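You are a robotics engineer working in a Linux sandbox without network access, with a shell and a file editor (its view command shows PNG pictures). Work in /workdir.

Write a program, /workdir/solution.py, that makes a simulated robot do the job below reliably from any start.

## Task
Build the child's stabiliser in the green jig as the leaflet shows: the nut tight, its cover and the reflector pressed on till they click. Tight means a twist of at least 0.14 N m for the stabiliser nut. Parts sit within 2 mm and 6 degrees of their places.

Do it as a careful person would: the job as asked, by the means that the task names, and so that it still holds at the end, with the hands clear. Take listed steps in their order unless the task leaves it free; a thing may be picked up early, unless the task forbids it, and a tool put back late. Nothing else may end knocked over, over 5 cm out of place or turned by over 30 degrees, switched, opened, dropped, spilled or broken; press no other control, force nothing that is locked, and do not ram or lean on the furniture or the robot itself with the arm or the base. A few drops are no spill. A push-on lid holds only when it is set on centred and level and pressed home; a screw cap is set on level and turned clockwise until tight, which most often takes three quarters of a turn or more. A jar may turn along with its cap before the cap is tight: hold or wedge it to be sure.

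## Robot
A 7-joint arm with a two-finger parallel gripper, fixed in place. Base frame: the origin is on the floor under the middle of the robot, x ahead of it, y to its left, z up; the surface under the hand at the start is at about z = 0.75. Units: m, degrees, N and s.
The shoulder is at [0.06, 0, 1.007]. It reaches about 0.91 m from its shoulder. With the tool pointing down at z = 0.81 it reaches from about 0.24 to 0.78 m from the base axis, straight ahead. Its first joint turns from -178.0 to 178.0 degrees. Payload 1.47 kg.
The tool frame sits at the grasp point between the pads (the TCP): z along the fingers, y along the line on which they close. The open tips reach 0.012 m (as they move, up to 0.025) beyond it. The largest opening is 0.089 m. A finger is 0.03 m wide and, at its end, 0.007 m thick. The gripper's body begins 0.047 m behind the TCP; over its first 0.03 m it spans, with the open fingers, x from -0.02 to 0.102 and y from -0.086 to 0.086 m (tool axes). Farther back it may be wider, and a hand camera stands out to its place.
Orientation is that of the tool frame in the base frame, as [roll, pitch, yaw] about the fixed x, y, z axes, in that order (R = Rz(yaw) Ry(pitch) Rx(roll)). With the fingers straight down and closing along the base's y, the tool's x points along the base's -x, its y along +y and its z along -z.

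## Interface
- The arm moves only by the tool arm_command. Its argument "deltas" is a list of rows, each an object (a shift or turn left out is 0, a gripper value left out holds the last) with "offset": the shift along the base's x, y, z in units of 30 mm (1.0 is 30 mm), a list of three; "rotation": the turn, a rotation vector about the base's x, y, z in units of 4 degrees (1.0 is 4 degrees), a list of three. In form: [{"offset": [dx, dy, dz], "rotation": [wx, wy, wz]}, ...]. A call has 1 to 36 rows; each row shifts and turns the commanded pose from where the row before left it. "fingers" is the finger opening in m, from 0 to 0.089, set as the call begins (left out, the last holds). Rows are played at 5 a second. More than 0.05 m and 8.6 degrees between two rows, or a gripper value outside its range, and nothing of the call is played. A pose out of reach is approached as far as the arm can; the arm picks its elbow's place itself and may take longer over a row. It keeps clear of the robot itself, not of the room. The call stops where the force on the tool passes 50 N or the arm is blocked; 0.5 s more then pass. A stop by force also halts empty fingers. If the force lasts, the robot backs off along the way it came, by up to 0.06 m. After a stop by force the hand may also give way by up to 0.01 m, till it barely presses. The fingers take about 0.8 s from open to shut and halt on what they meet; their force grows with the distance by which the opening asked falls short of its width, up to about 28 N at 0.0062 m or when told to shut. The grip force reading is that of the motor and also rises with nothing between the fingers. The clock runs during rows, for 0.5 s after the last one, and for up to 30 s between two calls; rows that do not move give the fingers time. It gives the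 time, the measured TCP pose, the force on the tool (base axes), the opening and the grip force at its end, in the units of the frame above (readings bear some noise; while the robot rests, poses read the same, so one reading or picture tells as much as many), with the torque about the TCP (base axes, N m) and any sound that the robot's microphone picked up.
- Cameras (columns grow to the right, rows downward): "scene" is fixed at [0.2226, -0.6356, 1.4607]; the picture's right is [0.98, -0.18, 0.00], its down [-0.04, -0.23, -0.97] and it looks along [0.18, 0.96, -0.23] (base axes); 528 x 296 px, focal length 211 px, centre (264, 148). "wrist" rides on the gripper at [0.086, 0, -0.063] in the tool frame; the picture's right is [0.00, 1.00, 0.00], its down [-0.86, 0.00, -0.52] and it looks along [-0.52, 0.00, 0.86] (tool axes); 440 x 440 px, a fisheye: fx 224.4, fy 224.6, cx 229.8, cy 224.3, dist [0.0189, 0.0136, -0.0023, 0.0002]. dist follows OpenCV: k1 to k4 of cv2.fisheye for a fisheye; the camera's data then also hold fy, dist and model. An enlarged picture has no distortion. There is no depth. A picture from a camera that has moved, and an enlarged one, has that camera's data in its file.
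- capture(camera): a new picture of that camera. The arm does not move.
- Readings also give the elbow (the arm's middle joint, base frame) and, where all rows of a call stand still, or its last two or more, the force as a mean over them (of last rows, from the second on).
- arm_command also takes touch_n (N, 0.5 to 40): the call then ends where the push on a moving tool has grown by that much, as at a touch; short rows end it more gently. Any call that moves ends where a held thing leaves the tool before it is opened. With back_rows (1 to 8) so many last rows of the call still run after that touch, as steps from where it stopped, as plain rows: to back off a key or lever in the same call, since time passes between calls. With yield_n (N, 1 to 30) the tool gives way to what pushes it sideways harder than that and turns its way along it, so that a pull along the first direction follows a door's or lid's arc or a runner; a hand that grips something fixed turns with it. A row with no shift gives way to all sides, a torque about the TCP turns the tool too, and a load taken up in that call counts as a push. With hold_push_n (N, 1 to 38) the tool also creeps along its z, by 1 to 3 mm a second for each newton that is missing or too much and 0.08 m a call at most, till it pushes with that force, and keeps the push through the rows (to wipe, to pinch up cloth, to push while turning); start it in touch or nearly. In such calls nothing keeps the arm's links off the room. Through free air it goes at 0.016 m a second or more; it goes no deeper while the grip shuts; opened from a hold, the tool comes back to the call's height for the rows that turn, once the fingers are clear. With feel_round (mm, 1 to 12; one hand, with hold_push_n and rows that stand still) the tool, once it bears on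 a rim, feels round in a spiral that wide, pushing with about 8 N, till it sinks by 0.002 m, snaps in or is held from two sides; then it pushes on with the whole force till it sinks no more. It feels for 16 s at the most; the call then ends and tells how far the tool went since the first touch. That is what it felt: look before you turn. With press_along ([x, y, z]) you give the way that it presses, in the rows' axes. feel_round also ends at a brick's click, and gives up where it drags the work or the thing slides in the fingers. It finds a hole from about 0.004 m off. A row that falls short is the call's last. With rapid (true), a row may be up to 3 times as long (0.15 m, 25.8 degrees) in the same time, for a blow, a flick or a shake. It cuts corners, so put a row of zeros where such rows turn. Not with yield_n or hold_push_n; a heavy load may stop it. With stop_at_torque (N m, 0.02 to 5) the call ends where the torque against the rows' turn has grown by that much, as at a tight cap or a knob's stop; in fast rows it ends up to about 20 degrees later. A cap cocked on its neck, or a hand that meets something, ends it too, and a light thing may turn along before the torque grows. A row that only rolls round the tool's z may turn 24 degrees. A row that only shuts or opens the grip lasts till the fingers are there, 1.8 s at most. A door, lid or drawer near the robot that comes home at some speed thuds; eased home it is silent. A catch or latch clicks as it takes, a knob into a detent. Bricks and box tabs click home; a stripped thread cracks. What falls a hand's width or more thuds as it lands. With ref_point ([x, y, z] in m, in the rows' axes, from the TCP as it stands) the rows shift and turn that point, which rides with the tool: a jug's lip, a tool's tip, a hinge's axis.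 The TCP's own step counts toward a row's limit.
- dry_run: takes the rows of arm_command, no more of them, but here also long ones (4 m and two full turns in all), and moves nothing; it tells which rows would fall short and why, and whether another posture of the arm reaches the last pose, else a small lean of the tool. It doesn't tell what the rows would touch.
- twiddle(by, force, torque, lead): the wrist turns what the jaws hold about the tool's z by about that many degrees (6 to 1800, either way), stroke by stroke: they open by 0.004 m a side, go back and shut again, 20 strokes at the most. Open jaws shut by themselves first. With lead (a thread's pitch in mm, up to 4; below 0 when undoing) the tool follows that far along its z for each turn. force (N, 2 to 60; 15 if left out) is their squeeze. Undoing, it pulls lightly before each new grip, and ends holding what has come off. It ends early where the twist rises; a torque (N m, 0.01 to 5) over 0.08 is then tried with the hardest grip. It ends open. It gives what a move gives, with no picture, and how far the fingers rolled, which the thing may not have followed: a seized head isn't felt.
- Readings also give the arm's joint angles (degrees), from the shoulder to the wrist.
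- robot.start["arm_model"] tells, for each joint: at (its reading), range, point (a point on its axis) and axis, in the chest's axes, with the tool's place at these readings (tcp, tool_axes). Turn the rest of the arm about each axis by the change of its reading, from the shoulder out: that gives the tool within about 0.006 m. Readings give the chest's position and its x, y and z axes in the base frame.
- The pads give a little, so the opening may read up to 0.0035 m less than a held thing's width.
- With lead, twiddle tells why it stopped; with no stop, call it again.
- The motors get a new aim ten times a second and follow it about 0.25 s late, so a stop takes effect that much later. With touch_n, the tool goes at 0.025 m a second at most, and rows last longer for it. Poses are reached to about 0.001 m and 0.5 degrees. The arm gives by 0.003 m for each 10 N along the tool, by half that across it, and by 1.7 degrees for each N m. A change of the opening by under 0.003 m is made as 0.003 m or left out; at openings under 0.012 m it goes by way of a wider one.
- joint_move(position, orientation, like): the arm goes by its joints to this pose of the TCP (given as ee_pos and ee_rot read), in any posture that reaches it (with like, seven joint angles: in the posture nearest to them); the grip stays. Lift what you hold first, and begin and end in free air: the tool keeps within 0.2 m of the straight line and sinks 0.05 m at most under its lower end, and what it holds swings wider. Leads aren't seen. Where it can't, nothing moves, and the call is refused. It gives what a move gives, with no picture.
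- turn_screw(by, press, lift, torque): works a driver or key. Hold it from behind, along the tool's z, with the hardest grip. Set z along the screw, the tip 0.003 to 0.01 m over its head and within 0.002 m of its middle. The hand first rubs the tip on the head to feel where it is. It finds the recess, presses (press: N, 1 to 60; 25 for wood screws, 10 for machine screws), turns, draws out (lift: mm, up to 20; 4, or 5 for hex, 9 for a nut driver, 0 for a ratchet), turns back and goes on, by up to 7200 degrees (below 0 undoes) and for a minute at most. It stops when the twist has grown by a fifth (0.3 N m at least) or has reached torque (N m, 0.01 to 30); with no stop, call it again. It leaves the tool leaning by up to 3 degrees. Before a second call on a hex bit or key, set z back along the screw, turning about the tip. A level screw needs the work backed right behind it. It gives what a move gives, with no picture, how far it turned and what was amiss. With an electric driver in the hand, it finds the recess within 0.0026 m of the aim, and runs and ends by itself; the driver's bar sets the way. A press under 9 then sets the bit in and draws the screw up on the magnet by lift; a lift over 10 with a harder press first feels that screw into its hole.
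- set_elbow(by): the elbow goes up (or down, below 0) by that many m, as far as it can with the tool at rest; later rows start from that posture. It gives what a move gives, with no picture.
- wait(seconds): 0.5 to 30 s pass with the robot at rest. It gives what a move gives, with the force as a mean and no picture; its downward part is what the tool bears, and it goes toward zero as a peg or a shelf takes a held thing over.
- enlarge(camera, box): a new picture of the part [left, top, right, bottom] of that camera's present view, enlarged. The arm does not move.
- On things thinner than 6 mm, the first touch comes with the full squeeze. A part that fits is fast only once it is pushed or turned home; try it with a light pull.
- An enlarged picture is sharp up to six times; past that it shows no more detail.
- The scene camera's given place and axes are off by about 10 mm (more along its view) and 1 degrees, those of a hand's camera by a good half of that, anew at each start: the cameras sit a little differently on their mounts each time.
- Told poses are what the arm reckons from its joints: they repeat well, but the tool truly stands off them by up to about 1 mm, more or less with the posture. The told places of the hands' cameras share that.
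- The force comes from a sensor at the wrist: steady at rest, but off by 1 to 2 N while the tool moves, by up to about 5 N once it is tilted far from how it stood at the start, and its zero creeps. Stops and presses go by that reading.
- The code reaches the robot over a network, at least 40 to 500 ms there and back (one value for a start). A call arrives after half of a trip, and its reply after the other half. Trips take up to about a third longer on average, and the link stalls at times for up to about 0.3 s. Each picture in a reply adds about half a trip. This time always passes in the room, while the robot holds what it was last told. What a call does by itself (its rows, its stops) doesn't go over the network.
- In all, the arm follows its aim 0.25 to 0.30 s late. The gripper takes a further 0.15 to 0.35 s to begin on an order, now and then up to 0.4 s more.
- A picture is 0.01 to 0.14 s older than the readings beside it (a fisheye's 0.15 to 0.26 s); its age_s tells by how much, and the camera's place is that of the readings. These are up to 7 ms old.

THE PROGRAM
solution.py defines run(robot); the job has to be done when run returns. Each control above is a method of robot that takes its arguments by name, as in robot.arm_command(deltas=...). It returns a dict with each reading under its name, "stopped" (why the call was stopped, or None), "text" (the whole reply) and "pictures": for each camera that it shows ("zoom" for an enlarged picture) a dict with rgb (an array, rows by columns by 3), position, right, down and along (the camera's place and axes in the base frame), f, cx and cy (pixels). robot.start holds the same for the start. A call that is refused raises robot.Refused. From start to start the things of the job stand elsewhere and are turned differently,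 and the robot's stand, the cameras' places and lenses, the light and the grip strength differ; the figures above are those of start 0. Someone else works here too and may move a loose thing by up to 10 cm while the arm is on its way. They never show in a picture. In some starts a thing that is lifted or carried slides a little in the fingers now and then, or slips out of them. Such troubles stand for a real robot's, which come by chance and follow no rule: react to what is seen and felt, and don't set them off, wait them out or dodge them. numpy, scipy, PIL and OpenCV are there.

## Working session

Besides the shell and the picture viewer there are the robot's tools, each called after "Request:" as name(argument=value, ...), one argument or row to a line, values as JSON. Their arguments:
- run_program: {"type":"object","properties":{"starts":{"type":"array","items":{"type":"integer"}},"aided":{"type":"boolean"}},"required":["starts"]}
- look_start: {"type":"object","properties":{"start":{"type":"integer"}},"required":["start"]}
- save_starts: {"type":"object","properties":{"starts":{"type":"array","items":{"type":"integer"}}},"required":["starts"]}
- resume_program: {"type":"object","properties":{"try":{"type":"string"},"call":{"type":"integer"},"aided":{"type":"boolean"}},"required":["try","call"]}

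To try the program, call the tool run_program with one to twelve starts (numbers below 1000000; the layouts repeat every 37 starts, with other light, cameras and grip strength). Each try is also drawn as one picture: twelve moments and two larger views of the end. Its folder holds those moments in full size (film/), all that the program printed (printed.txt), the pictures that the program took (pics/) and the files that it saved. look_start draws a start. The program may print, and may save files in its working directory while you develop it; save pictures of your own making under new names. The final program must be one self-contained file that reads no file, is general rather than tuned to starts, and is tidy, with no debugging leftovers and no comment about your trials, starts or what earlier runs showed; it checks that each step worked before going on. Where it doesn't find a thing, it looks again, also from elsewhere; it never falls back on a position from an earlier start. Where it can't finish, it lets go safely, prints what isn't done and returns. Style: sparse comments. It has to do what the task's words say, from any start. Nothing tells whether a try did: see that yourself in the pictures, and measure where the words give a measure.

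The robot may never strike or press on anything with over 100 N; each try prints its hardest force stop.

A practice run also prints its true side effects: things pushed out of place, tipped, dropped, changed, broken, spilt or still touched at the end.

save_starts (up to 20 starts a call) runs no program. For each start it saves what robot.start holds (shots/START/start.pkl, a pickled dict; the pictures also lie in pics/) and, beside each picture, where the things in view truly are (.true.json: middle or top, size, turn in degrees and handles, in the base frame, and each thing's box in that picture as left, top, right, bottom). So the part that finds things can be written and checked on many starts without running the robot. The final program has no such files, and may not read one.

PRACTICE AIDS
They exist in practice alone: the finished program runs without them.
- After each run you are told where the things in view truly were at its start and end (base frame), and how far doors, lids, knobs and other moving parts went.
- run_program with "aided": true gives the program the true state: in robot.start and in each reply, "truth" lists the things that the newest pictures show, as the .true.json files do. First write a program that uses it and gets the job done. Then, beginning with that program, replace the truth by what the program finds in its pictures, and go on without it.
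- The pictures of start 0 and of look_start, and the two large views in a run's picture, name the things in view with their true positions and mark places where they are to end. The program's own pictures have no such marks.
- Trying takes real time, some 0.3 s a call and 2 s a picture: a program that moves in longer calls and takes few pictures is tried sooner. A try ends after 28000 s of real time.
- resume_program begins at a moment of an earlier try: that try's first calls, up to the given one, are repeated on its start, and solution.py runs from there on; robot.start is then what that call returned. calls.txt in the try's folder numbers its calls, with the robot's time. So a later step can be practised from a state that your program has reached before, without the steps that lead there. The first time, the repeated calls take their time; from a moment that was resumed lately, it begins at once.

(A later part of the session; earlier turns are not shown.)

View /workdir/pics/a.png

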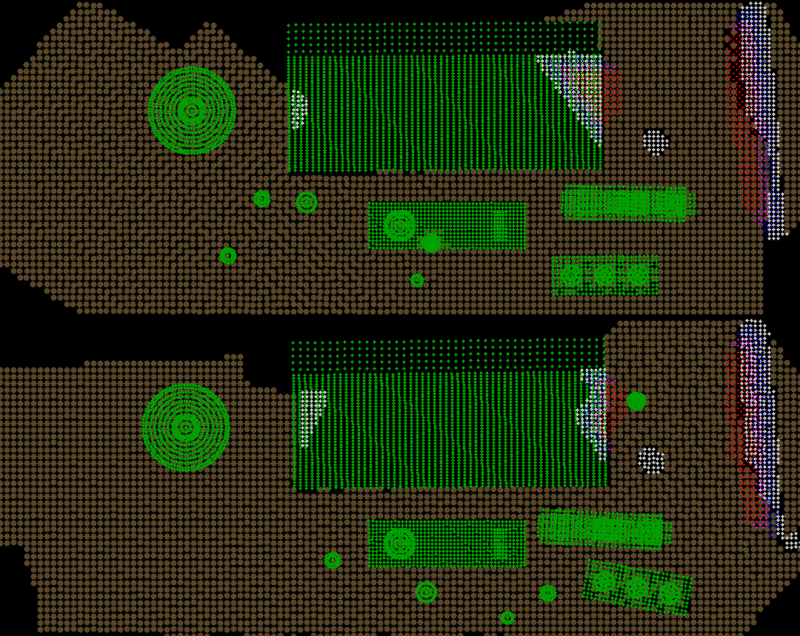

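```bash
cd /workdir && ls && wc -l src/*.py dev.py && cat mk.sh && cat src/a_core.py
```

```text
ba.pkl
ba.py
base.py
c1.py
c2.py
c3.py
c4.py
c5.py
c6.py
c7.py
d1.py
d2.py
dev.py
j1.py
jigfit.pkl
lay.py
lg.sh
m2.py
m3.py
m4.py
m5.py
m6.py
m7.py
meas.py
mk.sh
mo.py
mont.py
off.py
p1.py
p2.py
p3.py
pics
runs
shots
solution.py
src
src_021
src_old
start0
sub.py
t1.py
t2.py
t3.py
t4.py
t5.py
t6.py
t7.py
t8.py
t9.py
  321 src/a_core.py
  209 src/b_view.py
   75 src/c_things.py
  279 src/c_units.py
  190 src/d_site.py
  188 src/e_find.py
  212 src/f_hand.py
  255 src/g_job.py
  101 dev.py
 1830 total
#!/bin/bash
cd /workdir; cat src/[a-g]_*.py dev.py "$@" > solution.py; python3 -m pyflakes solution.py 2>/dev/null | grep -v redefinition | head
python3 -c "import ast;ast.parse(open('/workdir/solution.py').read())"
"""Builds the child's stabiliser in the green jig. Lengths are in mm, angles in degrees."""
from collections import namedtuple
from functools import lru_cache
from itertools import product

import cv2
import numpy as np
from scipy.optimize import least_squares
from scipy.spatial import cKDTree
from scipy.spatial.transform import Rotation

UP = np.array([0.0, 0.0, 1.0])
OPEN = 88.0


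class Trouble(Exception):
    """A step did not work."""


class Lost(Exception):
    """The job cannot be finished."""


# ---------------------------------------------------------------- geometry

def vec(*xs):
    return np.array(xs, float)


def norm(v):
    return np.linalg.norm(v, axis=-1)


def wrap(angle, period=360.0):
    return (angle + period / 2) % period - period / 2


def bearing(v):
    return np.degrees(np.arctan2(v[1], v[0]))


def turn(*rotvec):
    return cv2.Rodrigues(np.radians(vec(*rotvec)))[0]


def turn_of(R):
    return np.degrees(Rotation.from_matrix(R).as_rotvec())


class Frame:
    def __init__(self, p, R=np.eye(3)):
        self.p, self.R = np.array(p, float), R

    def __call__(self, *local):
        return np.asarray(local[0] if len(local) == 1 else local, float) @ self.R.T + self.p

    def __mul__(self, other):
        return Frame(self(other.p), self.R @ other.R)

    def local(self, points):
        return (points - self.p) @ self.R

    def inverse(self):
        return Frame(-self.p @ self.R, self.R.T)

    def moved(self, shift):
        return Frame(self.p + shift, self.R)

    @property
    def yaw(self):
        return bearing(self.R[:, 0])

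    @property
    def lean(self):
        return np.degrees(np.arccos(np.clip(self.R[2, 2], -1, 1)))


def upright(p, yaw=0.0):
    return Frame(p, turn(0, 0, yaw))


def tool_frame(p, yaw, tilt=0.0):
    """Fingers down with the camera towards yaw; a tilt swings the camera over the fingertips."""
    return Frame(p, turn(0, 0, yaw) @ turn(0, -tilt, 0) @ np.diag([1.0, -1.0, -1.0]))


def tool_angles(tool):
    yaw = wrap(bearing(tool.R[:, 1]) + 90)
    return yaw, np.degrees(np.arctan2(tool.R[2, 0], -tool.R[2, 2]))


def box_distance(points, middle, half):
    out = np.abs(points - middle) - half
    return norm(np.maximum(out, 0)) + np.minimum(out.max(-1), 0)


class Box:
    def __init__(self, x, y, z, frame=Frame((0, 0, 0))):
        self.span, self.frame = np.sort(vec(x, y, z)), frame
        self.middle, self.half = self.span.mean(1), np.ptp(self.span, axis=1) / 2

    def at(self, frame):
        return Box(*self.span, frame * self.frame)

    def distance(self, points):
        return box_distance(self.frame.local(points), self.middle, self.half)

    def hides(self, eye, points, margin=0.0):
        eye = self.frame.local(eye)
        way = self.frame.local(points) - eye + 1e-9
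        a, b = (self.span[:, 0] - margin - eye) / way, (self.span[:, 1] + margin - eye) / way
        return np.maximum(np.minimum(a, b).max(-1), 0) < np.minimum(np.maximum(a, b).min(-1), 1)

    def skin(self, step=6.0):
        axes = [np.linspace(lo, hi, int(np.ceil((hi - lo) / step)) + 1) for lo, hi in self.span]
        grid = np.stack(np.meshgrid(*axes), -1).reshape(-1, 3)
        return self.frame(grid[((grid == self.span[:, 0]) | (grid == self.span[:, 1])).any(1)])


def drum(radius, low, high):
    """Points on the wall and top of an upright cylinder."""
    rims = [(radius, z) for z in np.linspace(low, high, int((high - low) / 6) + 2)]
    rims += [(r, high) for r in np.arange(0.1, radius, 6)]
    return np.vstack([ring(r, z, int(r * 1.5) + 6)[:, :3] for r, z in rims])


# Outlines are rows of a point and its tangent.
def ring(radius, z, n=48, start=0.0, end=360.0, x=0.0):
    a = np.radians(start + (np.arange(n) + 0.5) * (end - start) / n)
    return np.c_[x + radius * np.cos(a), radius * np.sin(a), np.full(n, z), -np.sin(a), np.cos(a), np.zeros(n)]


def line(a, b, n=10):
    a, b = vec(*a), vec(*b)
    return np.c_[a + np.linspace(0.1, 0.9, n)[:, None] * (b - a), np.tile((b - a) / norm(b - a), (n, 1))]


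def hexagon(flats, z):
    corners = ring(flats / 3 ** 0.5, z, 6)[:, :3]
    return np.vstack([line(corners[k - 1], corners[k], 8) for k in range(6)])


def facing(outline, eye):
    """Which points of an anticlockwise outline lie on a wall that the eye sees."""
    return (np.cross(outline[:, 3:], UP) * (eye - outline[:, :3])).sum(1) > 0


def near_side(outline, eye):
    return outline[facing(outline, eye)]


def far_side(outline, eye):
    return outline[~facing(outline, eye)]


def flanks(radius, low, high, eye, n=12):
    """The two side lines of an upright cylinder."""
    away = np.hypot(eye[0], eye[1])
    if away < radius + 25:
        return np.zeros((0, 6))
    angles = np.radians(bearing(eye)) + vec(-1, 1) * np.arccos(radius / away)
    feet = radius * np.c_[np.cos(angles), np.sin(angles)]
    return np.vstack([line((*f, low), (*f, high), n) for f in feet])


# ---------------------------------------------------------------- the arm

def tip_depth(gap):
    """How far the fingertips reach beyond the tool's origin."""
    return np.sqrt(55.0 ** 2 - (gap / 2 - 9.0) ** 2) - 30.0


@lru_cache(None)
def hand_boxes(gap):
    """The fingers, then the gripper's body, the wrist and the camera."""
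    tip, inner, boxes = tip_depth(gap), gap / 2, []
    for x, thick, z in ((15.5, 8, (tip - 16, tip)), (16, 15, (tip - 44, tip - 16)), (17, 32, (-50, tip - 44)),
                        (9, 61 - gap * 0.21, (-85, -38))):
        boxes += [Box((-x, x), (side * inner, side * (inner + thick)), z) for side in (-1, 1)]
    return boxes + [Box((-22, 22), (-53, 53), (-78, -47)), Box((-28, 28), (-53, 53), (-95, -78)),
                    Box((-39, 39), (-53, 53), (-160, -95)), Box((-62, -30), (-18, 18), (-130, -78)),
                    Box((-48, 48), (-62, 62), (-300, -160)),
                    Box((66, 108), (-15, 15), (-88, -46)), Box((30, 90), (-7, 7), (-125, -70))]


class Arm:
    def __init__(self, robot):
        self.robot, self.clicks = robot, 0
        self.read(robot.start)
        self.aim = self.tool
        model = robot.start["arm_model"]
        chest = vec(*robot.start["chest position"]) * 1000
        self.zero, self.limits = vec(*model["at"]), np.array(model["range"])
        self.pivots = np.array(model["point"]) * 1000 + chest
        self.axes = np.array(model["axis"]) / norm(np.array(model["axis"]))[:, None]
        self.home = Frame(vec(*model["tcp"]) * 1000 + chest, self.tool.R)
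        self.shoulder = self.pivots[0]

    def read(self, reply):
        self.reply = reply
        self.tool = Frame(vec(*reply["ee_pos"]) * 1000, Rotation.from_euler("xyz", reply["ee_rot"], degrees=True).as_matrix())
        self.gap = reply["finger_gap"] * 1000
        self.force = vec(*reply["wrist_force"])
        self.joints = vec(*reply["joint angles"])
        self.clicks += any(sound in str(reply.get("heard")) for sound in ("snap", "click"))
        return reply

    def forward(self, joints):
        chain, pivots, axes = Frame((0, 0, 0)), [], []
        for pivot, axis, angle in zip(self.pivots, self.axes, joints - self.zero):
            pivots.append(chain(pivot))
            axes.append(chain.R @ axis)
            R = turn(*axis * angle)
            chain = chain * Frame(pivot - R @ pivot, R)
        return chain * self.home, np.array(pivots), np.array(axes)

    def wrist_roll(self, tool):
        return wrap(bearing(tool.p - self.shoulder) - tool_angles(tool)[0])

    def wrist_point(self, tool):
        flange = tool(0, 0, -247)
        out = flange - self.shoulder
        out -= tool.R[:, 2] * (out @ tool.R[:, 2])
        return flange - 76 * out / norm(out)

    def stretch(self, tool):
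        return norm(self.wrist_point(tool) - self.shoulder)

    def wrist_angles(self, tool):
        """About how the last three joints stand for this pose, with the elbow up."""
        out = self.wrist_point(tool) - self.shoulder
        span = norm(out)
        droop = np.degrees(np.arccos(np.clip((351 ** 2 + span ** 2 - 298 ** 2) / (702 * span), -1, 1)) - np.arcsin(out[2] / span)) + 12.75
        along, aside, above = tool.R[:, 2] @ turn(0, 0, bearing(out)) @ turn(0, droop, 0)
        hinge = np.cross(turn(0, 0, bearing(out)) @ turn(0, droop, 0)[:, 0], tool.R[:, 2]) @ tool.R
        return np.degrees([np.arctan2(aside, -above), np.arccos(along), np.arctan2(-hinge[0], -hinge[1])])

    def reaches(self, tool, slack=0):
        twist, bend, roll = self.wrist_angles(tool)
        return 230 - slack < self.stretch(tool) < 641 + slack and abs(self.wrist_roll(tool)) < 158 + slack \
            and abs(twist) < 95 + slack and bend > 24 - slack and abs(roll) < 162 + slack

    def tangled(self):
        return abs(self.joints[6] - self.wrist_angles(self.tool)[2]) > 60 or self.joints[5] < 5

    def pulled_in(self, tool):
        inward = (self.shoulder - tool.p) * (1, 1, 0)
        for _ in range(4):
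            tool = tool.moved(inward / norm(inward) * max(0, self.stretch(tool) - 640) * 1.2)
        return tool

    def posture(self, tool):
        """Joint angles for the pose with the elbow up."""
        joints = vec(bearing(tool.p - self.shoulder), 20, 0, 90, 0, 70, self.wrist_roll(tool))
        for _ in range(40):
            now, pivots, axes = self.forward(joints)
            miss = np.r_[tool.p - now.p, 300 * np.radians(turn_of(tool.R @ now.R.T))]
            J = np.r_[np.cross(axes, now.p - pivots).T, 300 * axes.T]
            step = np.degrees(J.T @ np.linalg.solve(J @ J.T + 100 * np.eye(6), miss))
            joints = np.clip(joints + step * min(1, 20 / (np.abs(step).max() + 1e-9)), *self.limits.T)
        return joints

    def swing_to(self, tool):
        angles = Rotation.from_matrix(tool.R).as_euler("xyz", degrees=True)
        self.read(self.robot.joint_move(position=(tool.p / 1000).tolist(), orientation=angles.tolist(),
                                        like=self.posture(tool).tolist()))
        self.aim = self.tool

    def between(self, a, b, step, angle=8.0):
        """Poses from a to b that turn the way round the wrist allows."""
        (yaw_a, tilt_a), (yaw_b, tilt_b) = tool_angles(a), tool_angles(b)
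        sweep = wrap(bearing(b.p - self.shoulder) - bearing(a.p - self.shoulder)) - self.wrist_roll(b) + self.wrist_roll(a)
        n = int(max(norm(b.p - a.p) / step, np.hypot(sweep, tilt_b - tilt_a) / angle)) + 1
        return [tool_frame(a.p + (b.p - a.p) * k / n, yaw_a + sweep * k / n, tilt_a + (tilt_b - tilt_a) * k / n)
                for k in range(1, n)] + [b]

    def play(self, steps, **options):
        """Runs steps of shift and turn; tells whether they all ran."""
        rows = [{"offset": (shift / 30).tolist(), "rotation": (spin / 4).tolist()} for shift, spin in steps]
        for k in range(0, len(rows), 36):
            if self.read(self.robot.arm_command(deltas=rows[k:k + 36], **options))["stopped"]:
                self.aim = self.tool
                return False
        # The tool scatters round its aim, so each reading corrects the aim only in part.
        miss = self.tool.p - self.aim.p - sum(shift for shift, _ in steps)
        self.aim = self.tool.moved(-0.7 * miss * (norm(miss) < 2))
        return True

    def follow(self, poses, **options):
        steps = [(b.p - a.p, turn_of(b.R @ a.R.T)) for a, b in zip([self.aim] + poses, poses)]
        return self.play(steps + still(2), **options)

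    def move(self, tool, step=35.0, **options):
        return self.follow(self.between(self.aim, tool, step), **options)

    def shift(self, by, step=20.0, **options):
        n = int(norm(by) / step) + 1
        return self.play([(by / n, np.zeros(3))] * n + still(2), **options)

    def fingers(self, gap):
        rows = 4 + int(abs(gap - self.gap) / 20)
        self.play(still(rows), fingers=min(gap, OPEN) / 1000)

    def twiddle(self, **options):
        """Turns what is between the fingers, then draws them off it and unwinds the wrist."""
        reply = self.read(self.robot.twiddle(**options))
        self.aim = self.tool
        self.shift(UP * 25)
        excess = self.joints[6] - np.clip(self.joints[6], -100, 100)
        rows = int(abs(excess) / 8) + 1
        self.play([(np.zeros(3), UP * excess / rows)] * rows + still(2))
        return reply

    def rest(self):
        self.read(self.robot.wait(seconds=0.5))


def still(rows):
    return [(np.zeros(3), np.zeros(3))] * rows
```

```bash
cd /workdir && cat src/b_view.py src/c_things.py
```

```text
# ---------------------------------------------------------------- pictures

class View:
    """A picture from the hand camera, whose told place is corrected by the mount error."""

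    def __init__(self, picture, tool, gap, error):
        self.rgb = picture["rgb"]
        self.smooth = cv2.GaussianBlur(self.rgb.astype(np.float32), (0, 0), 0.8)
        u, _, v = np.linalg.svd(np.c_[picture["right"], picture["down"], picture["along"]])
        self.told = Frame(vec(*picture["position"]) * 1000, u @ v)
        self.focal = vec(picture["f"], picture.get("fy", picture["f"]))
        self.centre = vec(picture["cx"], picture["cy"]) - 0.5
        self.dist = picture.get("dist")
        self.tool, self.gap = tool, gap
        self.eye = self.told * error

    def project(self, points, eye=None):
        d = (eye or self.eye).local(points)
        if self.dist is None:
            return d[..., :2] / np.maximum(d[..., 2:], 1e-3) * self.focal + self.centre
        r = norm(d[..., :2])[..., None] + 1e-9
        t = np.arctan2(r, d[..., 2:])
        return d[..., :2] / r * t * np.polyval([*self.dist[::-1], 1], t * t) * self.focal + self.centre

    def sample(self, image, pixels):
        flat = pixels.reshape(-1, pixels.shape[-2], 2).astype(np.float32)
        values = cv2.remap(image, flat, None, cv2.INTER_LINEAR, borderMode=cv2.BORDER_REPLICATE)
        return values.reshape(pixels.shape[:-1] + image.shape[2:])

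    def shows(self, points, boxes=(), margin=1.0):
        pixels = self.project(points)
        seen = ((pixels > 3) & (pixels < vec(*self.rgb.shape[1::-1]) - 4)).all(-1)
        if self.dist is not None:
            seen &= norm(pixels - self.centre) < 225
        for box in hand_boxes(round(self.gap))[:9]:
            seen &= ~box.at(self.tool).hides(self.eye.p, points, margin)
        for box in boxes:
            seen &= ~box.hides(self.eye.p, points)
        return seen

    def scale(self, point):
        """Pixels to the millimetre at this point."""
        return self.focal[0] / (norm(point - self.eye.p) if self.dist is not None else self.eye.local(point)[2])

    def slopes(self, blur):
        brightness = self.smooth.mean(2, keepdims=True) + 60
        dx, dy = (cv2.Sobel(self.smooth, cv2.CV_32F, *order) / 8 * 150 / brightness for order in ((1, 0), (0, 1)))
        return cv2.GaussianBlur(np.dstack([(dx * dx).sum(2), (dx * dy).sum(2), (dy * dy).sum(2)]), (0, 0), blur)

    def ray(self, pixels):
        """The directions of an enlarged picture's pixels."""
        flat = (pixels - self.centre) / self.focal
        return np.concatenate([flat, np.ones_like(flat[..., :1])], -1) @ self.eye.R.T

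    def steps_across(self, points, tangents, reach):
        """The picture's colour steps along the outline's normals, out to reach pixels."""
        pixels = self.project(points)
        along = self.project(points + 0.1 * tangents) - pixels
        along /= norm(along)[:, None] + 1e-9
        across = along[:, ::-1] * (1, -1)
        offsets = np.arange(-np.ceil(reach) - 1.5, np.ceil(reach) + 2, 0.5)
        lines = pixels[:, None] + offsets[:, None] * across[:, None]
        colour = sum(self.sample(self.smooth, lines + k * along[:, None]) for k in (-1.5, 0, 1.5)) / 3
        steps = norm(colour[:, 2:] - colour[:, :-2]) * 150 / (colour[:, 1:-1].mean(2) + 60)
        return pixels, across, offsets[1:-1], steps

    def edges(self, points, tangents, reach):
        """The nearest strong edge across each point: its pixel, normal and weight."""
        reach = max(2.0, reach * self.scale(points.mean(0)))
        pixels, across, offsets, steps = self.steps_across(points, tangents, reach)
        mid = steps[:, 1:-1]
        peak = (mid >= steps[:, 2:]) & (mid >= steps[:, :-2])
        k = np.argmax(peak * np.sqrt(mid) * np.exp(-0.5 * (offsets[1:-1] / reach) ** 2), 1)
        row = np.arange(len(k))
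        a, b, c = steps[row, k], steps[row, k + 1], steps[row, k + 2]
        offset = offsets[k + 1] + 0.25 * (a - c) / np.minimum(a - 2 * b + c, -1e-6)
        return pixels + offset[:, None] * across, across, peak[row, k] * np.clip((b - 2) / 6, 0, 1)

    def outline(self, shape, frame, boxes=()):
        edges = shape(frame.local(self.eye.p))
        return edges[self.shows(frame(edges[:, :3]), boxes)]


def rank(views, shape, frames, shifts, boxes=(), blur=0.0, bar=None):
    """Scores the frames, each with the shift that lays the shape on the most edges. With a bar, each
    point of the outline adds what it scores over that, so that a fuller outline counts for more."""
    scores = np.zeros((len(frames), len(shifts)))
    for view in views:
        tensor = view.slopes(max(1.0, blur * view.scale(frames[0].p)))
        for score, frame in zip(scores, frames):
            edges = view.outline(shape, frame, boxes)
            if len(edges) < 12:
                continue
            points = frame(edges[:, :3])
            along = view.project(points + 0.1 * edges[:, 3:] @ frame.R.T) - view.project(points)
            u, v = (along / (norm(along)[:, None] + 1e-9)).T
            t = view.sample(tensor, view.project(points + shifts[:, None]))
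            across = np.sqrt(np.maximum(t[..., 0] * v * v - 2 * t[..., 1] * u * v + t[..., 2] * u * u, 0))
            lengthwise = np.sqrt(np.maximum(t[..., 0] + t[..., 2] - across ** 2, 0))
            hits = np.tanh(np.maximum(across - 1.5 * lengthwise, 0) / (3 if blur else 6))
            score += hits.mean(1) if bar is None else (hits - bar).sum(1)
    return [frames[k].moved(shifts[scores[k].argmax()]) for k in np.argsort(-scores.max(1), kind="stable")]


def search(view, shape, frames, shifts, boxes=()):
    return rank([view], shape, frames, shifts, boxes)[0]


def spins(frame, angles, pivot=None, axis=UP):
    """The frame turned by each of the angles about an axis through the pivot."""
    pivot = frame.p if pivot is None else pivot
    return [Frame(pivot, turn(*axis * angle)) * frame.moved(-pivot) for angle in angles]


def grid_of(reach, step, a=(1, 0, 0), b=(0, 1, 0)):
    line_ = np.arange(-int(reach / step), int(reach / step) + 1) * step
    return np.array([i * vec(*a) + j * vec(*b) for i in line_ for j in line_])


def cube_of(reach, step):
    return np.array(list(product(np.arange(-int(reach / step), int(reach / step) + 1) * step, repeat=3)))


def attitudes(count, rolls):
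    """Turns that point an axis evenly all ways, each with these rolls about that axis."""
    leans = np.degrees(np.arccos(np.linspace(1, -1, count)))
    return np.array([turn(0, 0, 137.5 * k) @ turn(0, lean, 0) @ turn(0, 0, roll) for k, lean in enumerate(leans) for roll in rolls])


def softened(misses, width):
    return np.sign(misses) * width * np.sqrt(np.log1p((misses / width) ** 2))


def match(view, shape, frame, reach, boxes=()):
    """Pairs the outline with edges; gives a function for their distance in mm, and their weights."""
    edges = view.outline(shape, frame, boxes)
    if len(edges) < 8:
        return (lambda frame, eye=None: np.zeros(0)), np.zeros(0)
    pixels, across, weight = view.edges(frame(edges[:, :3]), edges[:, 3:] @ frame.R.T, reach)
    scale = view.scale(frame(edges[:, :3].mean(0)))
    return (lambda frame, eye=None: ((view.project(frame(edges[:, :3]), eye) - pixels) * across).sum(1) / scale), weight


def fit(views, shape, frame, slack, reaches=(1.0, 0.5, 0.3), boxes=(), axes=np.eye(3), prior=None):
    """Lays the shape on the pictures' edges. The slack is the doubt in each shift and turn along the
    axes. Gives the frame and the share of the outline that was found."""
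    slack, prior = vec(*slack), prior or frame

    def posed(x):
        return Frame(prior.p + axes @ (x[:3] * slack[:3]), turn(*axes @ (x[3:] * slack[3:])) @ prior.R)

    x = np.r_[(frame.p - prior.p) @ axes, turn_of(frame.R @ prior.R.T) @ axes] / np.maximum(slack, 1e-9) * (slack > 0)
    for reach in reaches:
        pairs = [match(view, shape, posed(x), reach, boxes) for view in views]
        x = least_squares(lambda x: np.concatenate(
            [softened(miss(posed(x)), reach / 2) * weight / 0.25 for miss, weight in pairs] + [x]), x, method="lm").x
    hits = np.concatenate([(np.abs(miss(posed(x))) < max(0.3, 0.8 / view.scale(frame.p))) * weight
                           for view, (miss, weight) in zip(views, pairs)])
    return posed(x), hits.mean() if len(hits) else 0.0


def ramp(x, low, high):
    return np.clip((x - low) / (high - low), 0, 1)


def tints(rgb):
    """Redness, yellowness and brightness on a log scale."""
    r, g, b = np.moveaxis(np.log(rgb.astype(np.float32) + 10), -1, 0)
    return r - g, g - b, (r + g + b) / 3


def ground(centre, yaw, half_x, half_y, step):
    """A level grid of points."""
    x, y = np.meshgrid(np.arange(-half_x, half_x + step / 2, step), np.arange(-half_y, half_y + step / 2, step))
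    return upright(centre, yaw)(np.dstack([x, y, 0 * x]))


class Camera:
    def __init__(self, arm):
        self.arm = arm
        self.error = Frame((0, 0, 0))
        self.mounts = []
        self.lens = self.view(arm.robot.start["pictures"]["wrist"])

    def view(self, picture):
        view = View(picture, self.arm.tool, self.arm.gap, self.error)
        if len(self.mounts) < 40:
            self.mounts.append(self.arm.tool.inverse() * view.told)
            R = Rotation.from_matrix([m.R for m in self.mounts]).mean().as_matrix()
            self.told_mount = Frame(np.mean([m.p for m in self.mounts], 0), R)
        view.tool = view.told * self.told_mount.inverse()
        return view

    @property
    def mount(self):
        return self.told_mount * self.error

    def wide(self):
        return self.view(self.arm.robot.capture(camera="wrist")["pictures"]["wrist"])

    def close(self, point, radius):
        """An enlarged picture of the ball of this radius round the point."""
        eye = self.arm.tool * self.mount
        half = np.clip(self.lens.focal[0] * np.arctan(radius / norm(point - eye.p)), 32, 130)
        x, y = np.clip(self.lens.project(point, eye), half, vec(*self.lens.rgb.shape[1::-1]) - half)
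        box = [float(c) for c in (x - half, y - half, x + half, y + half)]
        return self.view(self.arm.robot.enlarge(camera="wrist", box=box)["pictures"]["zoom"])


# ---------------------------------------------------------------- the things

# The jig's frame lies on the bench under the socket, with x towards the post.
PLATE = Box((-42, 168), (-30, 30), (0, 8))
POST = Box((127, 143), (-19, 19), (8, 102))
BOSS_TOP = 18.0
JIG_POINTS = np.vstack([Box((-42, 168), (-30, 30), (8, 8)).skin(5), POST.skin(5), drum(20, 8, 13), drum(17, 13, BOSS_TOP)])


def socket_shape(eye):
    return np.vstack([ring(16.9, BOSS_TOP), hexagon(17.6, BOSS_TOP)])


def jig_shape(eye):
    corners = [(-41.7, -29.8, 7.8), (167.6, -29.8, 7.8), (167.6, 29.8, 7.8), (-41.7, 29.8, 7.8)]
    rim = np.vstack([line(corners[k - 1], corners[k], (14, 44)[k % 2]) for k in range(4)])
    foot = near_side(rim, eye) * (1, 1, 0, 1, 1, 1)
    edges = np.vstack([socket_shape(eye), far_side(rim, eye), foot])
    return edges[~POST.hides(eye, edges[:, :3], 1.0)]


# The leaflet's frame lies in its sheet, at the middle of the lower edge, with y up the page.
SHEET = Box((-210, 210), (0, 306), (-2, 0))
SHEET_SLOPE = Frame((0, 0, 0), turn(60, 0, 0))
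LEAFLET_POINTS = np.vstack([SHEET_SLOPE(Box((-210, 210), (0, 306), (1, 1)).skin(8)), Box((-210, 210), (160, 196), (2, 2)).skin(10)])


def sheet_shape(eye):
    corners = [(-210, 220, 0), (-210, 0, 0), (210, 0, 0), (210, 220, 0)]
    edges = np.vstack([line(a, b, 40) for a, b in zip(corners, corners[1:])])
    return np.c_[SHEET_SLOPE(edges[:, :3]), edges[:, 3:] @ SHEET_SLOPE.R.T]


def greenness(view):
    red, yellow, _ = tints(view.smooth)
    return ramp(-red, 0.08, 0.2) * ramp(yellow, 0.0, 0.1)


def spot_jig(view, level):
    """The place of a green plate of the jig's size in a wide picture, which way round unknown."""
    points = ground((*view.eye.p[:2], level + 6), 0, 520, 520, 4.0)
    seen = view.shows(points)
    green = view.sample(greenness(view), view.project(points)) * seen
    bare = view.sample(ramp(tints(view.smooth)[0], 0.03, 0.09), view.project(points)) * seen
    best = (0.0, None)
    for yaw in range(0, 180, 4):
        x, y = np.abs(np.moveaxis(ground((0, 0, 0), -yaw, 132, 132, 4.0)[..., :2], -1, 0))
        inside, around = (x < 100) & (y < 27), (x < 122) & (y < 49) & ((x > 108) | (y > 35))
        score = cv2.filter2D(green, -1, inside / inside.sum()) * cv2.filter2D(bare, -1, around / around.sum())
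        if score.max() > best[0]:
            middle = points.reshape(-1, 3)[score.argmax()]
            best = (score.max(), upright((*middle[:2], level), yaw))
    return best[1] if best[0] > 0.45 else None


def spot_leaflet(view, near, bench_tint, reach, swing):
    """The leaflet's place, searched for round the frame given, or None."""
    red, yellow, light = tints(view.smooth)
    paper = ramp(red + yellow - sum(bench_tint[:2]), -0.12, -0.24) * ramp(red, -0.15, -0.08) * ramp(light - bench_tint[2], -0.5, -0.2)
    edges = sheet_shape(None)
    outward = np.cross(edges[:, 3:], SHEET_SLOPE.R[:, 2])
    scores, frames = [], [near]
    for step, turn_step in ((10, 3.0), (3, 1.0)):
        best, shifts = (0.0, frames[-1]), grid_of(reach, step)
        for angle in np.arange(-swing, swing + 0.1, turn_step):
            frame = frames[-1] * upright((0, 0, 0), angle)
            inner, outer = (view.sample(paper, view.project(frame(edges[::2, :3] + side * outward[::2]) + shifts[:, None]))
                            for side in (-step - 3, step + 3))
            score = (inner * (1 - outer)).mean(1)
            if score.max() > best[0]:
                best = (score.max(), frame.moved(shifts[score.argmax()]))
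        scores.append(best[0])
        frames.append(best[1])
        reach, swing = 12, 3
    return fit([view], sheet_shape, frames[-1], (4, 4, 0, 0, 0, 1.5), (4, 2))[0] if max(scores) > 0.4 else None
```

```bash
cd /workdir && cat src/c_units.py
```

```text
# A part's frame lies at the foot of its axis.
def bolt_shape(eye):
    head = hexagon(16.9, 6.4)
    head = head[~Box((-5, 5), (-5, 5), (6.4, 65)).hides(eye, head[:, :3])]
    return np.vstack([head, tip_shape(eye - (0, 0, 65)) + (0, 0, 65, 0, 0, 0), flanks(4.9, 42, 62, eye)])


def tip_shape(eye):
    return np.vstack([ring(4.0, 0, 32), near_side(ring(4.85, -0.9, 32), eye)])


def washer_shape(eye):
    return np.vstack([ring(12.4, 2.4, 64), ring(5.55, 2.5, 40)])


def bush_shape(eye):
    return np.vstack([ring(5.3, 33.4), far_side(ring(7.5, 33.5), eye), flanks(7.5, 8, 32, eye)])


def wheel_shape(eye):
    rim = ring(46.95, 21.0, 96)
    return np.vstack([ring(7.8, 32.8), ring(14.7, 33.0), rim[~Box((-14, 14), (-14, 14), (0, 33)).hides(eye, rim[:, :3])]])


def nut_shape(eye):
    return np.vstack([hexagon(16.9, 8.4), ring(5.3, 8.4, 32)])


def cover_shape(eye):
    return np.vstack([far_side(ring(12.0, 15.25, 64), eye), near_side(ring(12.8, 0.5, 64), eye), flanks(12.85, 1, 13, eye)])


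def reflector_shape(eye):
    return np.vstack([ring(10.65, 13.5, 64), near_side(ring(11.4, 5.3), eye)])


# The leg's frame lies under its bolt hole, with x towards the slot.
LEG_BEND = [(0, 0), (65, 0), (99, 36), (152, 36)]
REFLECTOR_HOLE = 42.0


def leg_shape(eye):
    edges = [ring(5.35, 4, 32), ring(2.8, 4, 16, x=REFLECTOR_HOLE), ring(12.9, 4, 24, 90, 270), ring(12.9, 40, 24, -90, 90, 152)]
    for (x0, z0), (x1, z1) in zip(LEG_BEND, LEG_BEND[1:]):
        edges += [line((x0, y, z0 + 4), (x1, y, z1 + 4), 16) for y in (-12.9, 12.9)]
    return np.vstack(edges)


LEG_BOXES = [Box((-13, 66), (-13, 13), (0, 4)), Box((97, 165), (-13, 13), (36, 40)),
             Box((0, 50), (-13, 13), (0, 4), Frame((65, 0, 0), turn(0, -46.6, 0)))]
LEG_REST = [Box((-8, 152), (-22, 22), (-20, -12)), Box((8, 32), (-22, 22), (-12, 0)), Box((122, 150), (-22, 22), (-12, 36))]
PEG_BOARD = [Box((-25, 25), (-25, 25), (-20, -10)), Box((-3, 3), (-3, 3), (-10, 4))]


class Kind:
    """A sort of part, made of drums or boxes; a period of 60 makes the first drum a hexagon. The fingers
    close to width round the point grip, and their lowest corner stays above low."""

    def __init__(self, name, stuffs, from_above, width, grip, low, drums=(), boxes=(), bore=(0, 0), period=0, two_way=False):
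        self.name, self.stuffs, self.from_above, self.width, self.grip, self.low = name, stuffs, from_above, width, vec(*grip), low
        self.drums, self.slabs, self.bore, self.period, self.two_way = drums, boxes, bore, period, two_way
        self.boxes = list(boxes) + [Box((-r, r), (-r, r), z) for r, *z in drums]
        self.body = np.vstack([box.skin() for box in boxes] + [drum(*size) for size in drums])
        self.middle = (self.body.min(0) + self.body.max(0)) / 2
        self.size = np.ptp(self.body, axis=0).max() / 2
        self.round = drums[period == 60:]
        edges = [ring(r, z, min(int(4 * r), 90)) for r, *ends in self.round for z in ends]
        edges += [ring(bore[0], z, int(4 * bore[0])) for z in (0, bore[1])]
        if period == 60:
            radius, _, top = drums[0]
            edges += [hexagon(radius * 3 ** 0.5, z)[::2] for z in (0, top)]
            edges += [line(corner, corner + UP * top, 4) for corner in ring(radius, 0, 6)[:, :3]]
        if boxes:
            edges += [from_above(None), from_above(None) - (0, 0, 4, 0, 0, 0)]
        self.edges = np.vstack(edges)

    def contains(self, points):
        r, z = np.hypot(points[..., 0], points[..., 1]), points[..., 2]
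        inside = [(r < radius - (0.2, 1.4)[(radius, low, high) not in self.round]) & (z > low - 0.01) & (z < high + 0.01)
                  for radius, low, high in self.drums] + [box.distance(points) < -0.2 for box in self.slabs]
        return np.any(inside, 0) & ~((r < self.bore[0] + 0.1) & (z < self.bore[1] + 0.1))

    def outline(self, eye):
        """All the edges that the eye sees."""
        edges = np.vstack([self.edges] + [flanks(r, low, high, eye, int((high - low) / 2)) for r, low, high in self.round])
        way = (eye - self.middle) / norm(eye - self.middle)
        return edges[~self.contains(edges[:, None, :3] + np.geomspace(0.7, 2 * self.size, 16)[:, None] * way).any(1)]

    def shape(self, eye):
        """From above, only the edges that show best."""
        away = eye - self.grip
        return self.from_above(eye) if away[2] > 0.3 * norm(away) else self.outline(eye)


BOLT = Kind("bolt", ["steel", "tinted"], bolt_shape, 10, (0, 0, 52), 34, [(9.8, 0, 6.4), (5, 6.4, 65)], period=60)
WASHER = Kind("washer", ["steel", "tinted"], washer_shape, 25, (0, 0, 2.5), -2, [(12.5, 0, 2.5)], bore=(5.4, 2.5), two_way=True)
BUSH = Kind("bush", ["brass"], bush_shape, 15, (0, 0, 24), 10, [(7.5, 0, 34)], bore=(5.3, 34), two_way=True)
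WHEEL = Kind("wheel", ["pink"], wheel_shape, 30, (0, 0, 28), 21, [(58, 0, 21), (15, 21, 33)], bore=(7.8, 33))
LEG = Kind("leg", ["steel"], leg_shape, 26, (58, 0, 2), -7, boxes=LEG_BOXES, period=360)
NUT = Kind("nut", ["steel", "tinted"], nut_shape, 17, (0, 0, 5.5), 1.6, [(9.8, 0, 8.4)], bore=(5.3, 8.4), period=60, two_way=True)
COVER = Kind("cover", ["black", "steel"], cover_shape, 26, (0, 0, 9), 2, [(12.9, 0, 15), (1, 15, 18)], bore=(10.5, 14))
REFLECTOR = Kind("reflector", ["orange", "black", "steel"], reflector_shape, 23, (0, 0, 9), 6, [(2.6, 0, 5), (11.5, 5, 12.2), (9.5, 12.2, 14.8)])


class Part:
    def __init__(self, kind, frame, fallen=False):
        self.kind, self.frame, self.fallen = kind, frame, fallen

    @property
    def middle(self):
        return self.frame(self.kind.middle)

    def points(self):
        return self.frame(self.kind.body)


def colours(view, bench_tint, boxes):
    """Maps of how well each pixel of an enlarged picture shows each stuff, and of what is in sight."""
    red, yellow, light = (tint - bench for tint, bench in zip(tints(view.smooth), bench_tint))
    grey = ramp(red + yellow, -0.13, -0.25) * ramp(red, -0.36, -0.27) * ramp(red, 0.05, -0.03)
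    maps = {"steel": grey * ramp(light, -0.85, -0.45), "black": grey * ramp(light, -0.25, -0.5),
            "pink": ramp(red, 0.1, 0.25) * ramp(yellow, -0.2, -0.35), "orange": ramp(red, 0.02, 0.1) * ramp(yellow, 0.12, 0.3),
            "brass": ramp(yellow, 0.15, 0.35) * ramp(red, 0.4, 0.3), "dark": ramp(light, -0.7, -1.3),
            "tinted": ramp(yellow, -0.08, -0.16) * ramp(red, 0.4, 0.28) * ramp(red, -0.42, -0.33) * ramp(light, -0.9, -0.6),
            "green": greenness(view), "bench": ramp(np.abs(red + yellow), 0.2, 0.1) * ramp(np.abs(red), 0.12, 0.07) * ramp(light, -1.1, -0.8)}
    maps.update({"no " + name: 1 - shade for name, shade in maps.items()})
    pixels = np.dstack(np.meshgrid(*[np.arange(2.0, size, 4) for size in view.rgb.shape[1::-1]]))
    in_sight = cv2.erode(view.shows(view.eye.p + view.ray(pixels) * 2000, boxes, 3.0).astype(np.float32), np.ones((3, 3)))
    return maps, cv2.resize(in_sight, view.rgb.shape[1::-1])


# A way to rest is the part's frame over a spot of the ground, and the stuffs that then show above that spot.
Rest = namedtuple("Rest", "frame marks headings")


def rings(z, *radii):
    return np.vstack([ring(r, z, 10)[:, :3] for r in radii])


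def bars(x0, x1, y, z0, z1=None):
    return np.vstack([line((x0, side, z0), (x1, side, z0 if z1 is None else z1), 6)[:, :3] for side in (-y, y)])


def tipped(points):
    return Frame((-7, 0, 1.3), turn(0, 29, 0))(points)


def standing(*marks):
    return Rest(Frame((0, 0, 0)), marks, (0,))


def toppled(foot, angle, *marks):
    return Rest(Frame(foot, turn(0, angle, 0)), marks, range(0, 360, 10))


RESTS = {
    BOLT: [standing(("steel", rings(65, 2)), ("steel", rings(6.4, 7)), ("no steel", rings(6, 14)), ("no steel", rings(65, 9)))],
    WASHER: [standing(("steel", rings(2.5, 7.5, 10.5)), ("no steel", rings(2.5, 3.5)), ("no steel", rings(2.5, 15.5)))],
    BUSH: [standing(("brass", rings(34, 6.3)), ("dark", rings(34, 3)), ("no dark", rings(34, 6.8)), ("no brass", rings(34, 11)))],
    WHEEL: [standing(("pink", rings(33, 11)), ("pink", rings(21, 44)), ("steel", rings(21, 52)), ("no pink", rings(21, 52)))],
    LEG: [Rest(Frame((-50, 0, 0)), (("steel", bars(-45, 15, 8, 4)), ("steel", bars(45, 110, 9, 40)), ("steel", bars(15, 49, 7, 4, 40)),
                                    ("no steel", bars(-50, 15, 18, 4)), ("no steel", bars(50, 110, 18, 40)),
                                    ("no steel", bars(66, 102, 1, 40)), ("no steel", rings(4, 2) - (50, 0, 0))), range(0, 360, 4))],
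    NUT: [standing(("steel", rings(8.4, 7)), ("no steel", rings(8.4, 3)), ("no steel", rings(8.4, 12)))],
    COVER: [standing(("black", rings(16, 4, 9)), ("no black", rings(12, 17)))],
    REFLECTOR: [standing(("orange", rings(15, 3, 8)), ("no orange", rings(15, 13))),
                toppled((-7, 0, 1.3), 29, ("orange", tipped(rings(15, 3, 8))), ("no orange", tipped(rings(15, 13))))],
}


class Sight:
    """An enlarged picture sorted into stuffs."""

    def __init__(self, view, bench_tint, boxes):
        self.view = view
        self.maps, self.in_sight = colours(view, bench_tint, boxes)

    def read(self, stuff, points):
        """How much of the stuff shows at the points, and whether they are in sight."""
        pixels = self.view.project(points)
        return self.view.sample(self.maps[stuff], pixels), self.view.sample(self.in_sight, pixels)

    def beside(self, known, margin):
        """A map of what is in sight and not among the known points."""
        image = self.in_sight.copy()
        radii = np.clip(margin * self.view.focal[0] / norm(known - self.view.eye.p), 1, 40).astype(int).tolist()
        for pixel, radius in zip(np.clip(self.view.project(known), -999, 999).astype(int).tolist(), radii):
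            cv2.circle(image, pixel, radius, 0, -1)
        return image

    def evidence(self, kind, known):
        """A map that is 1 where the part's stuff shows, -1 on plain ground and 0 on known things."""
        own = np.max([self.maps[stuff] for stuff in kind.stuffs], 0)
        plain = np.max([self.maps[stuff] for stuff in ("bench", "green", "pink") if stuff not in kind.stuffs], 0)
        return (own * self.beside(known, 4) - plain * (1 - own) * self.in_sight).astype(np.float32)

    def likeness(self, marks, spots, R):
        score, sure = np.ones(len(spots)), np.ones(len(spots))
        for stuff, points in marks:
            shade, seen = self.read(stuff, spots[:, None] + points @ R.T)
            score *= (shade * seen).sum(1) / (seen.sum(1) + 1e-6)
            sure = np.minimum(sure, ramp(seen.mean(1), 0.5, 0.9))
        return score, sure


def spot_parts(sights, rest, spots):
    """Scores and frames of the likeliest places of a part among the spots."""
    stuff, points = rest.marks[0]
    probe = points[0] if len(rest.headings) == 1 else UP * points[:, 2].mean()
    hints = [sight.read(stuff, spots + probe) for sight in sights]
    near = spots[sum(shade * seen for shade, seen in hints) > 0.3 * sum(seen for _, seen in hints) + 0.1][:30000]
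    found = []
    for heading in rest.headings if len(near) else ():
        scores, sure = np.moveaxis([sight.likeness(rest.marks, near, turn(0, 0, heading)) for sight in sights], 1, 0)
        score = (scores * sure).sum(0) / np.maximum(sure.sum(0), 1)
        for _ in range(5):
            best = score.argmax()
            if score[best] > 0.15:
                found.append((score[best], upright(near[best], heading) * rest.frame))
            score[norm(near - near[best]) < 15] = 0
    return sorted(found, key=lambda find: -find[0])




def blobs(sight, kind, known, level):
    """The places, at about that level, of patches that may be the part."""
    view = sight.view
    patches = cv2.morphologyEx((sight.evidence(kind, known) > 0.5).astype(np.uint8), cv2.MORPH_OPEN, np.ones((3, 3)))
    _, _, stats, middles = cv2.connectedComponentsWithStats(cv2.morphologyEx(patches, cv2.MORPH_CLOSE, np.ones((5, 5))))
    for (_, _, wide, high, area), way in zip(stats[1:], view.ray(middles[1:])):
        point = view.eye.p + way * (level - view.eye.p[2]) / way[2]
        scale = view.scale(point)
        if area / scale ** 2 > 5 * kind.size and max(wide, high) / scale < 2.7 * kind.size + 4:
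            yield point


def find_pose(sights, kind, guess, known, boxes, level):
    """The frame of a part that lies anyhow near the guess, from several views, and the share of its outline found."""
    views, maps = [sight.view for sight in sights], [sight.evidence(kind, known) for sight in sights]

    def shade(points):
        return np.mean([view.sample(image, view.project(points)) for view, image in zip(views, maps)], 0)

    step, reach = 1.2 + kind.size / 30, kind.size + 22
    cells = np.vstack([ground((*guess[:2], z), 0, reach, reach, step) for z in np.arange(level, level + 120, step)])
    cells = cells[shade(cells) > 0.6]
    if len(cells) < 10:
        return None, 0.0
    middle = cells[np.argmax(cKDTree(cells).query_ball_point(cells, min(kind.size, 12), return_length=True))]
    for _ in range(6):
        middle = cells[norm(cells - middle) < 1.3 * kind.size].mean(0)
    body = kind.body[::len(kind.body) // 60 + 1]
    centre, shifts = kind.body.mean(0), cube_of(2 + kind.size / 12, 2 + kind.size / 12)
    turns = attitudes(int(min(1.5 * kind.size ** 2, 1200)), range(0, 360, 15) if kind is LEG else range(0, 60, 20) if kind is NUT else (0,))
    ups = (0.5, 2) if kind is WHEEL else (-0.1, 2) if kind.two_way else (-2, 2)
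    if kind is REFLECTOR:
        lens = max(sight.read("orange", middle + cube_of(6, 3))[0].mean() for sight in sights)
        ups = (-0.5, 2) if lens > 0.12 else (-2, 0.2)
    lowest = middle[2] + ((body - centre) @ turns[:, 2].T).min(0)
    turns = turns[(ups[0] < turns[:, 2, 2]) & (turns[:, 2, 2] < ups[1]) & (lowest > min(level - 9, lowest.max() - 3))]
    fills = np.array([shade(middle + shift + (body - centre) @ turns.transpose(0, 2, 1)).mean(1) for shift in shifts])
    frames = [Frame(middle + shifts[fills[:, k].argmax()] * (kind.size > 20) - turns[k] @ centre, turns[k])
              for k in np.argsort(-fills.max(0))[:260]]
    frames, tried, fits = rank(views, kind.outline, frames, cube_of(6, 1.2), boxes, 0.8, 0.3), [], []
    for frame in [frame for frame in frames if abs(frame.R[2, 2]) > 0.999][:2] + frames:
        if len(tried) < 10 and all(norm(turn_of(frame.R @ other.R.T)) > 12 if kind is LEG else frame.R[:, 2] @ other.R[:, 2] < 0.985
                                   for other in tried):
            tried.append(frame)
            slack = (3, 3, 3, 10, 10, 15 * bool(kind.period))
            frame, support = max((fit(views, kind.outline, frame, slack, reaches, boxes, frame.R)
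                                  for reaches in ((2.5, 1.5, 1.0, 0.6, 0.4), (0.8, 0.6, 0.5, 0.4))), key=lambda f: f[1])
            count = sum(len(view.outline(kind.outline, frame, boxes)) for view in views)
            merit = (support - 0.25) * count * (0.6 + shade(frame(body)[None]).mean()) * (1.15 if abs(frame.R[2, 2]) > 0.995 else 1)
            fits.append((merit * ramp(frame(kind.body)[:, 2].min() - level, -9, -2), support, frame))
    _, support, frame = max(fits, key=lambda f: f[0])
    if kind.two_way and frame.lean > 90:
        frame = frame * Frame(2 * kind.middle, turn(0, 180, 0))
    return frame, support
```

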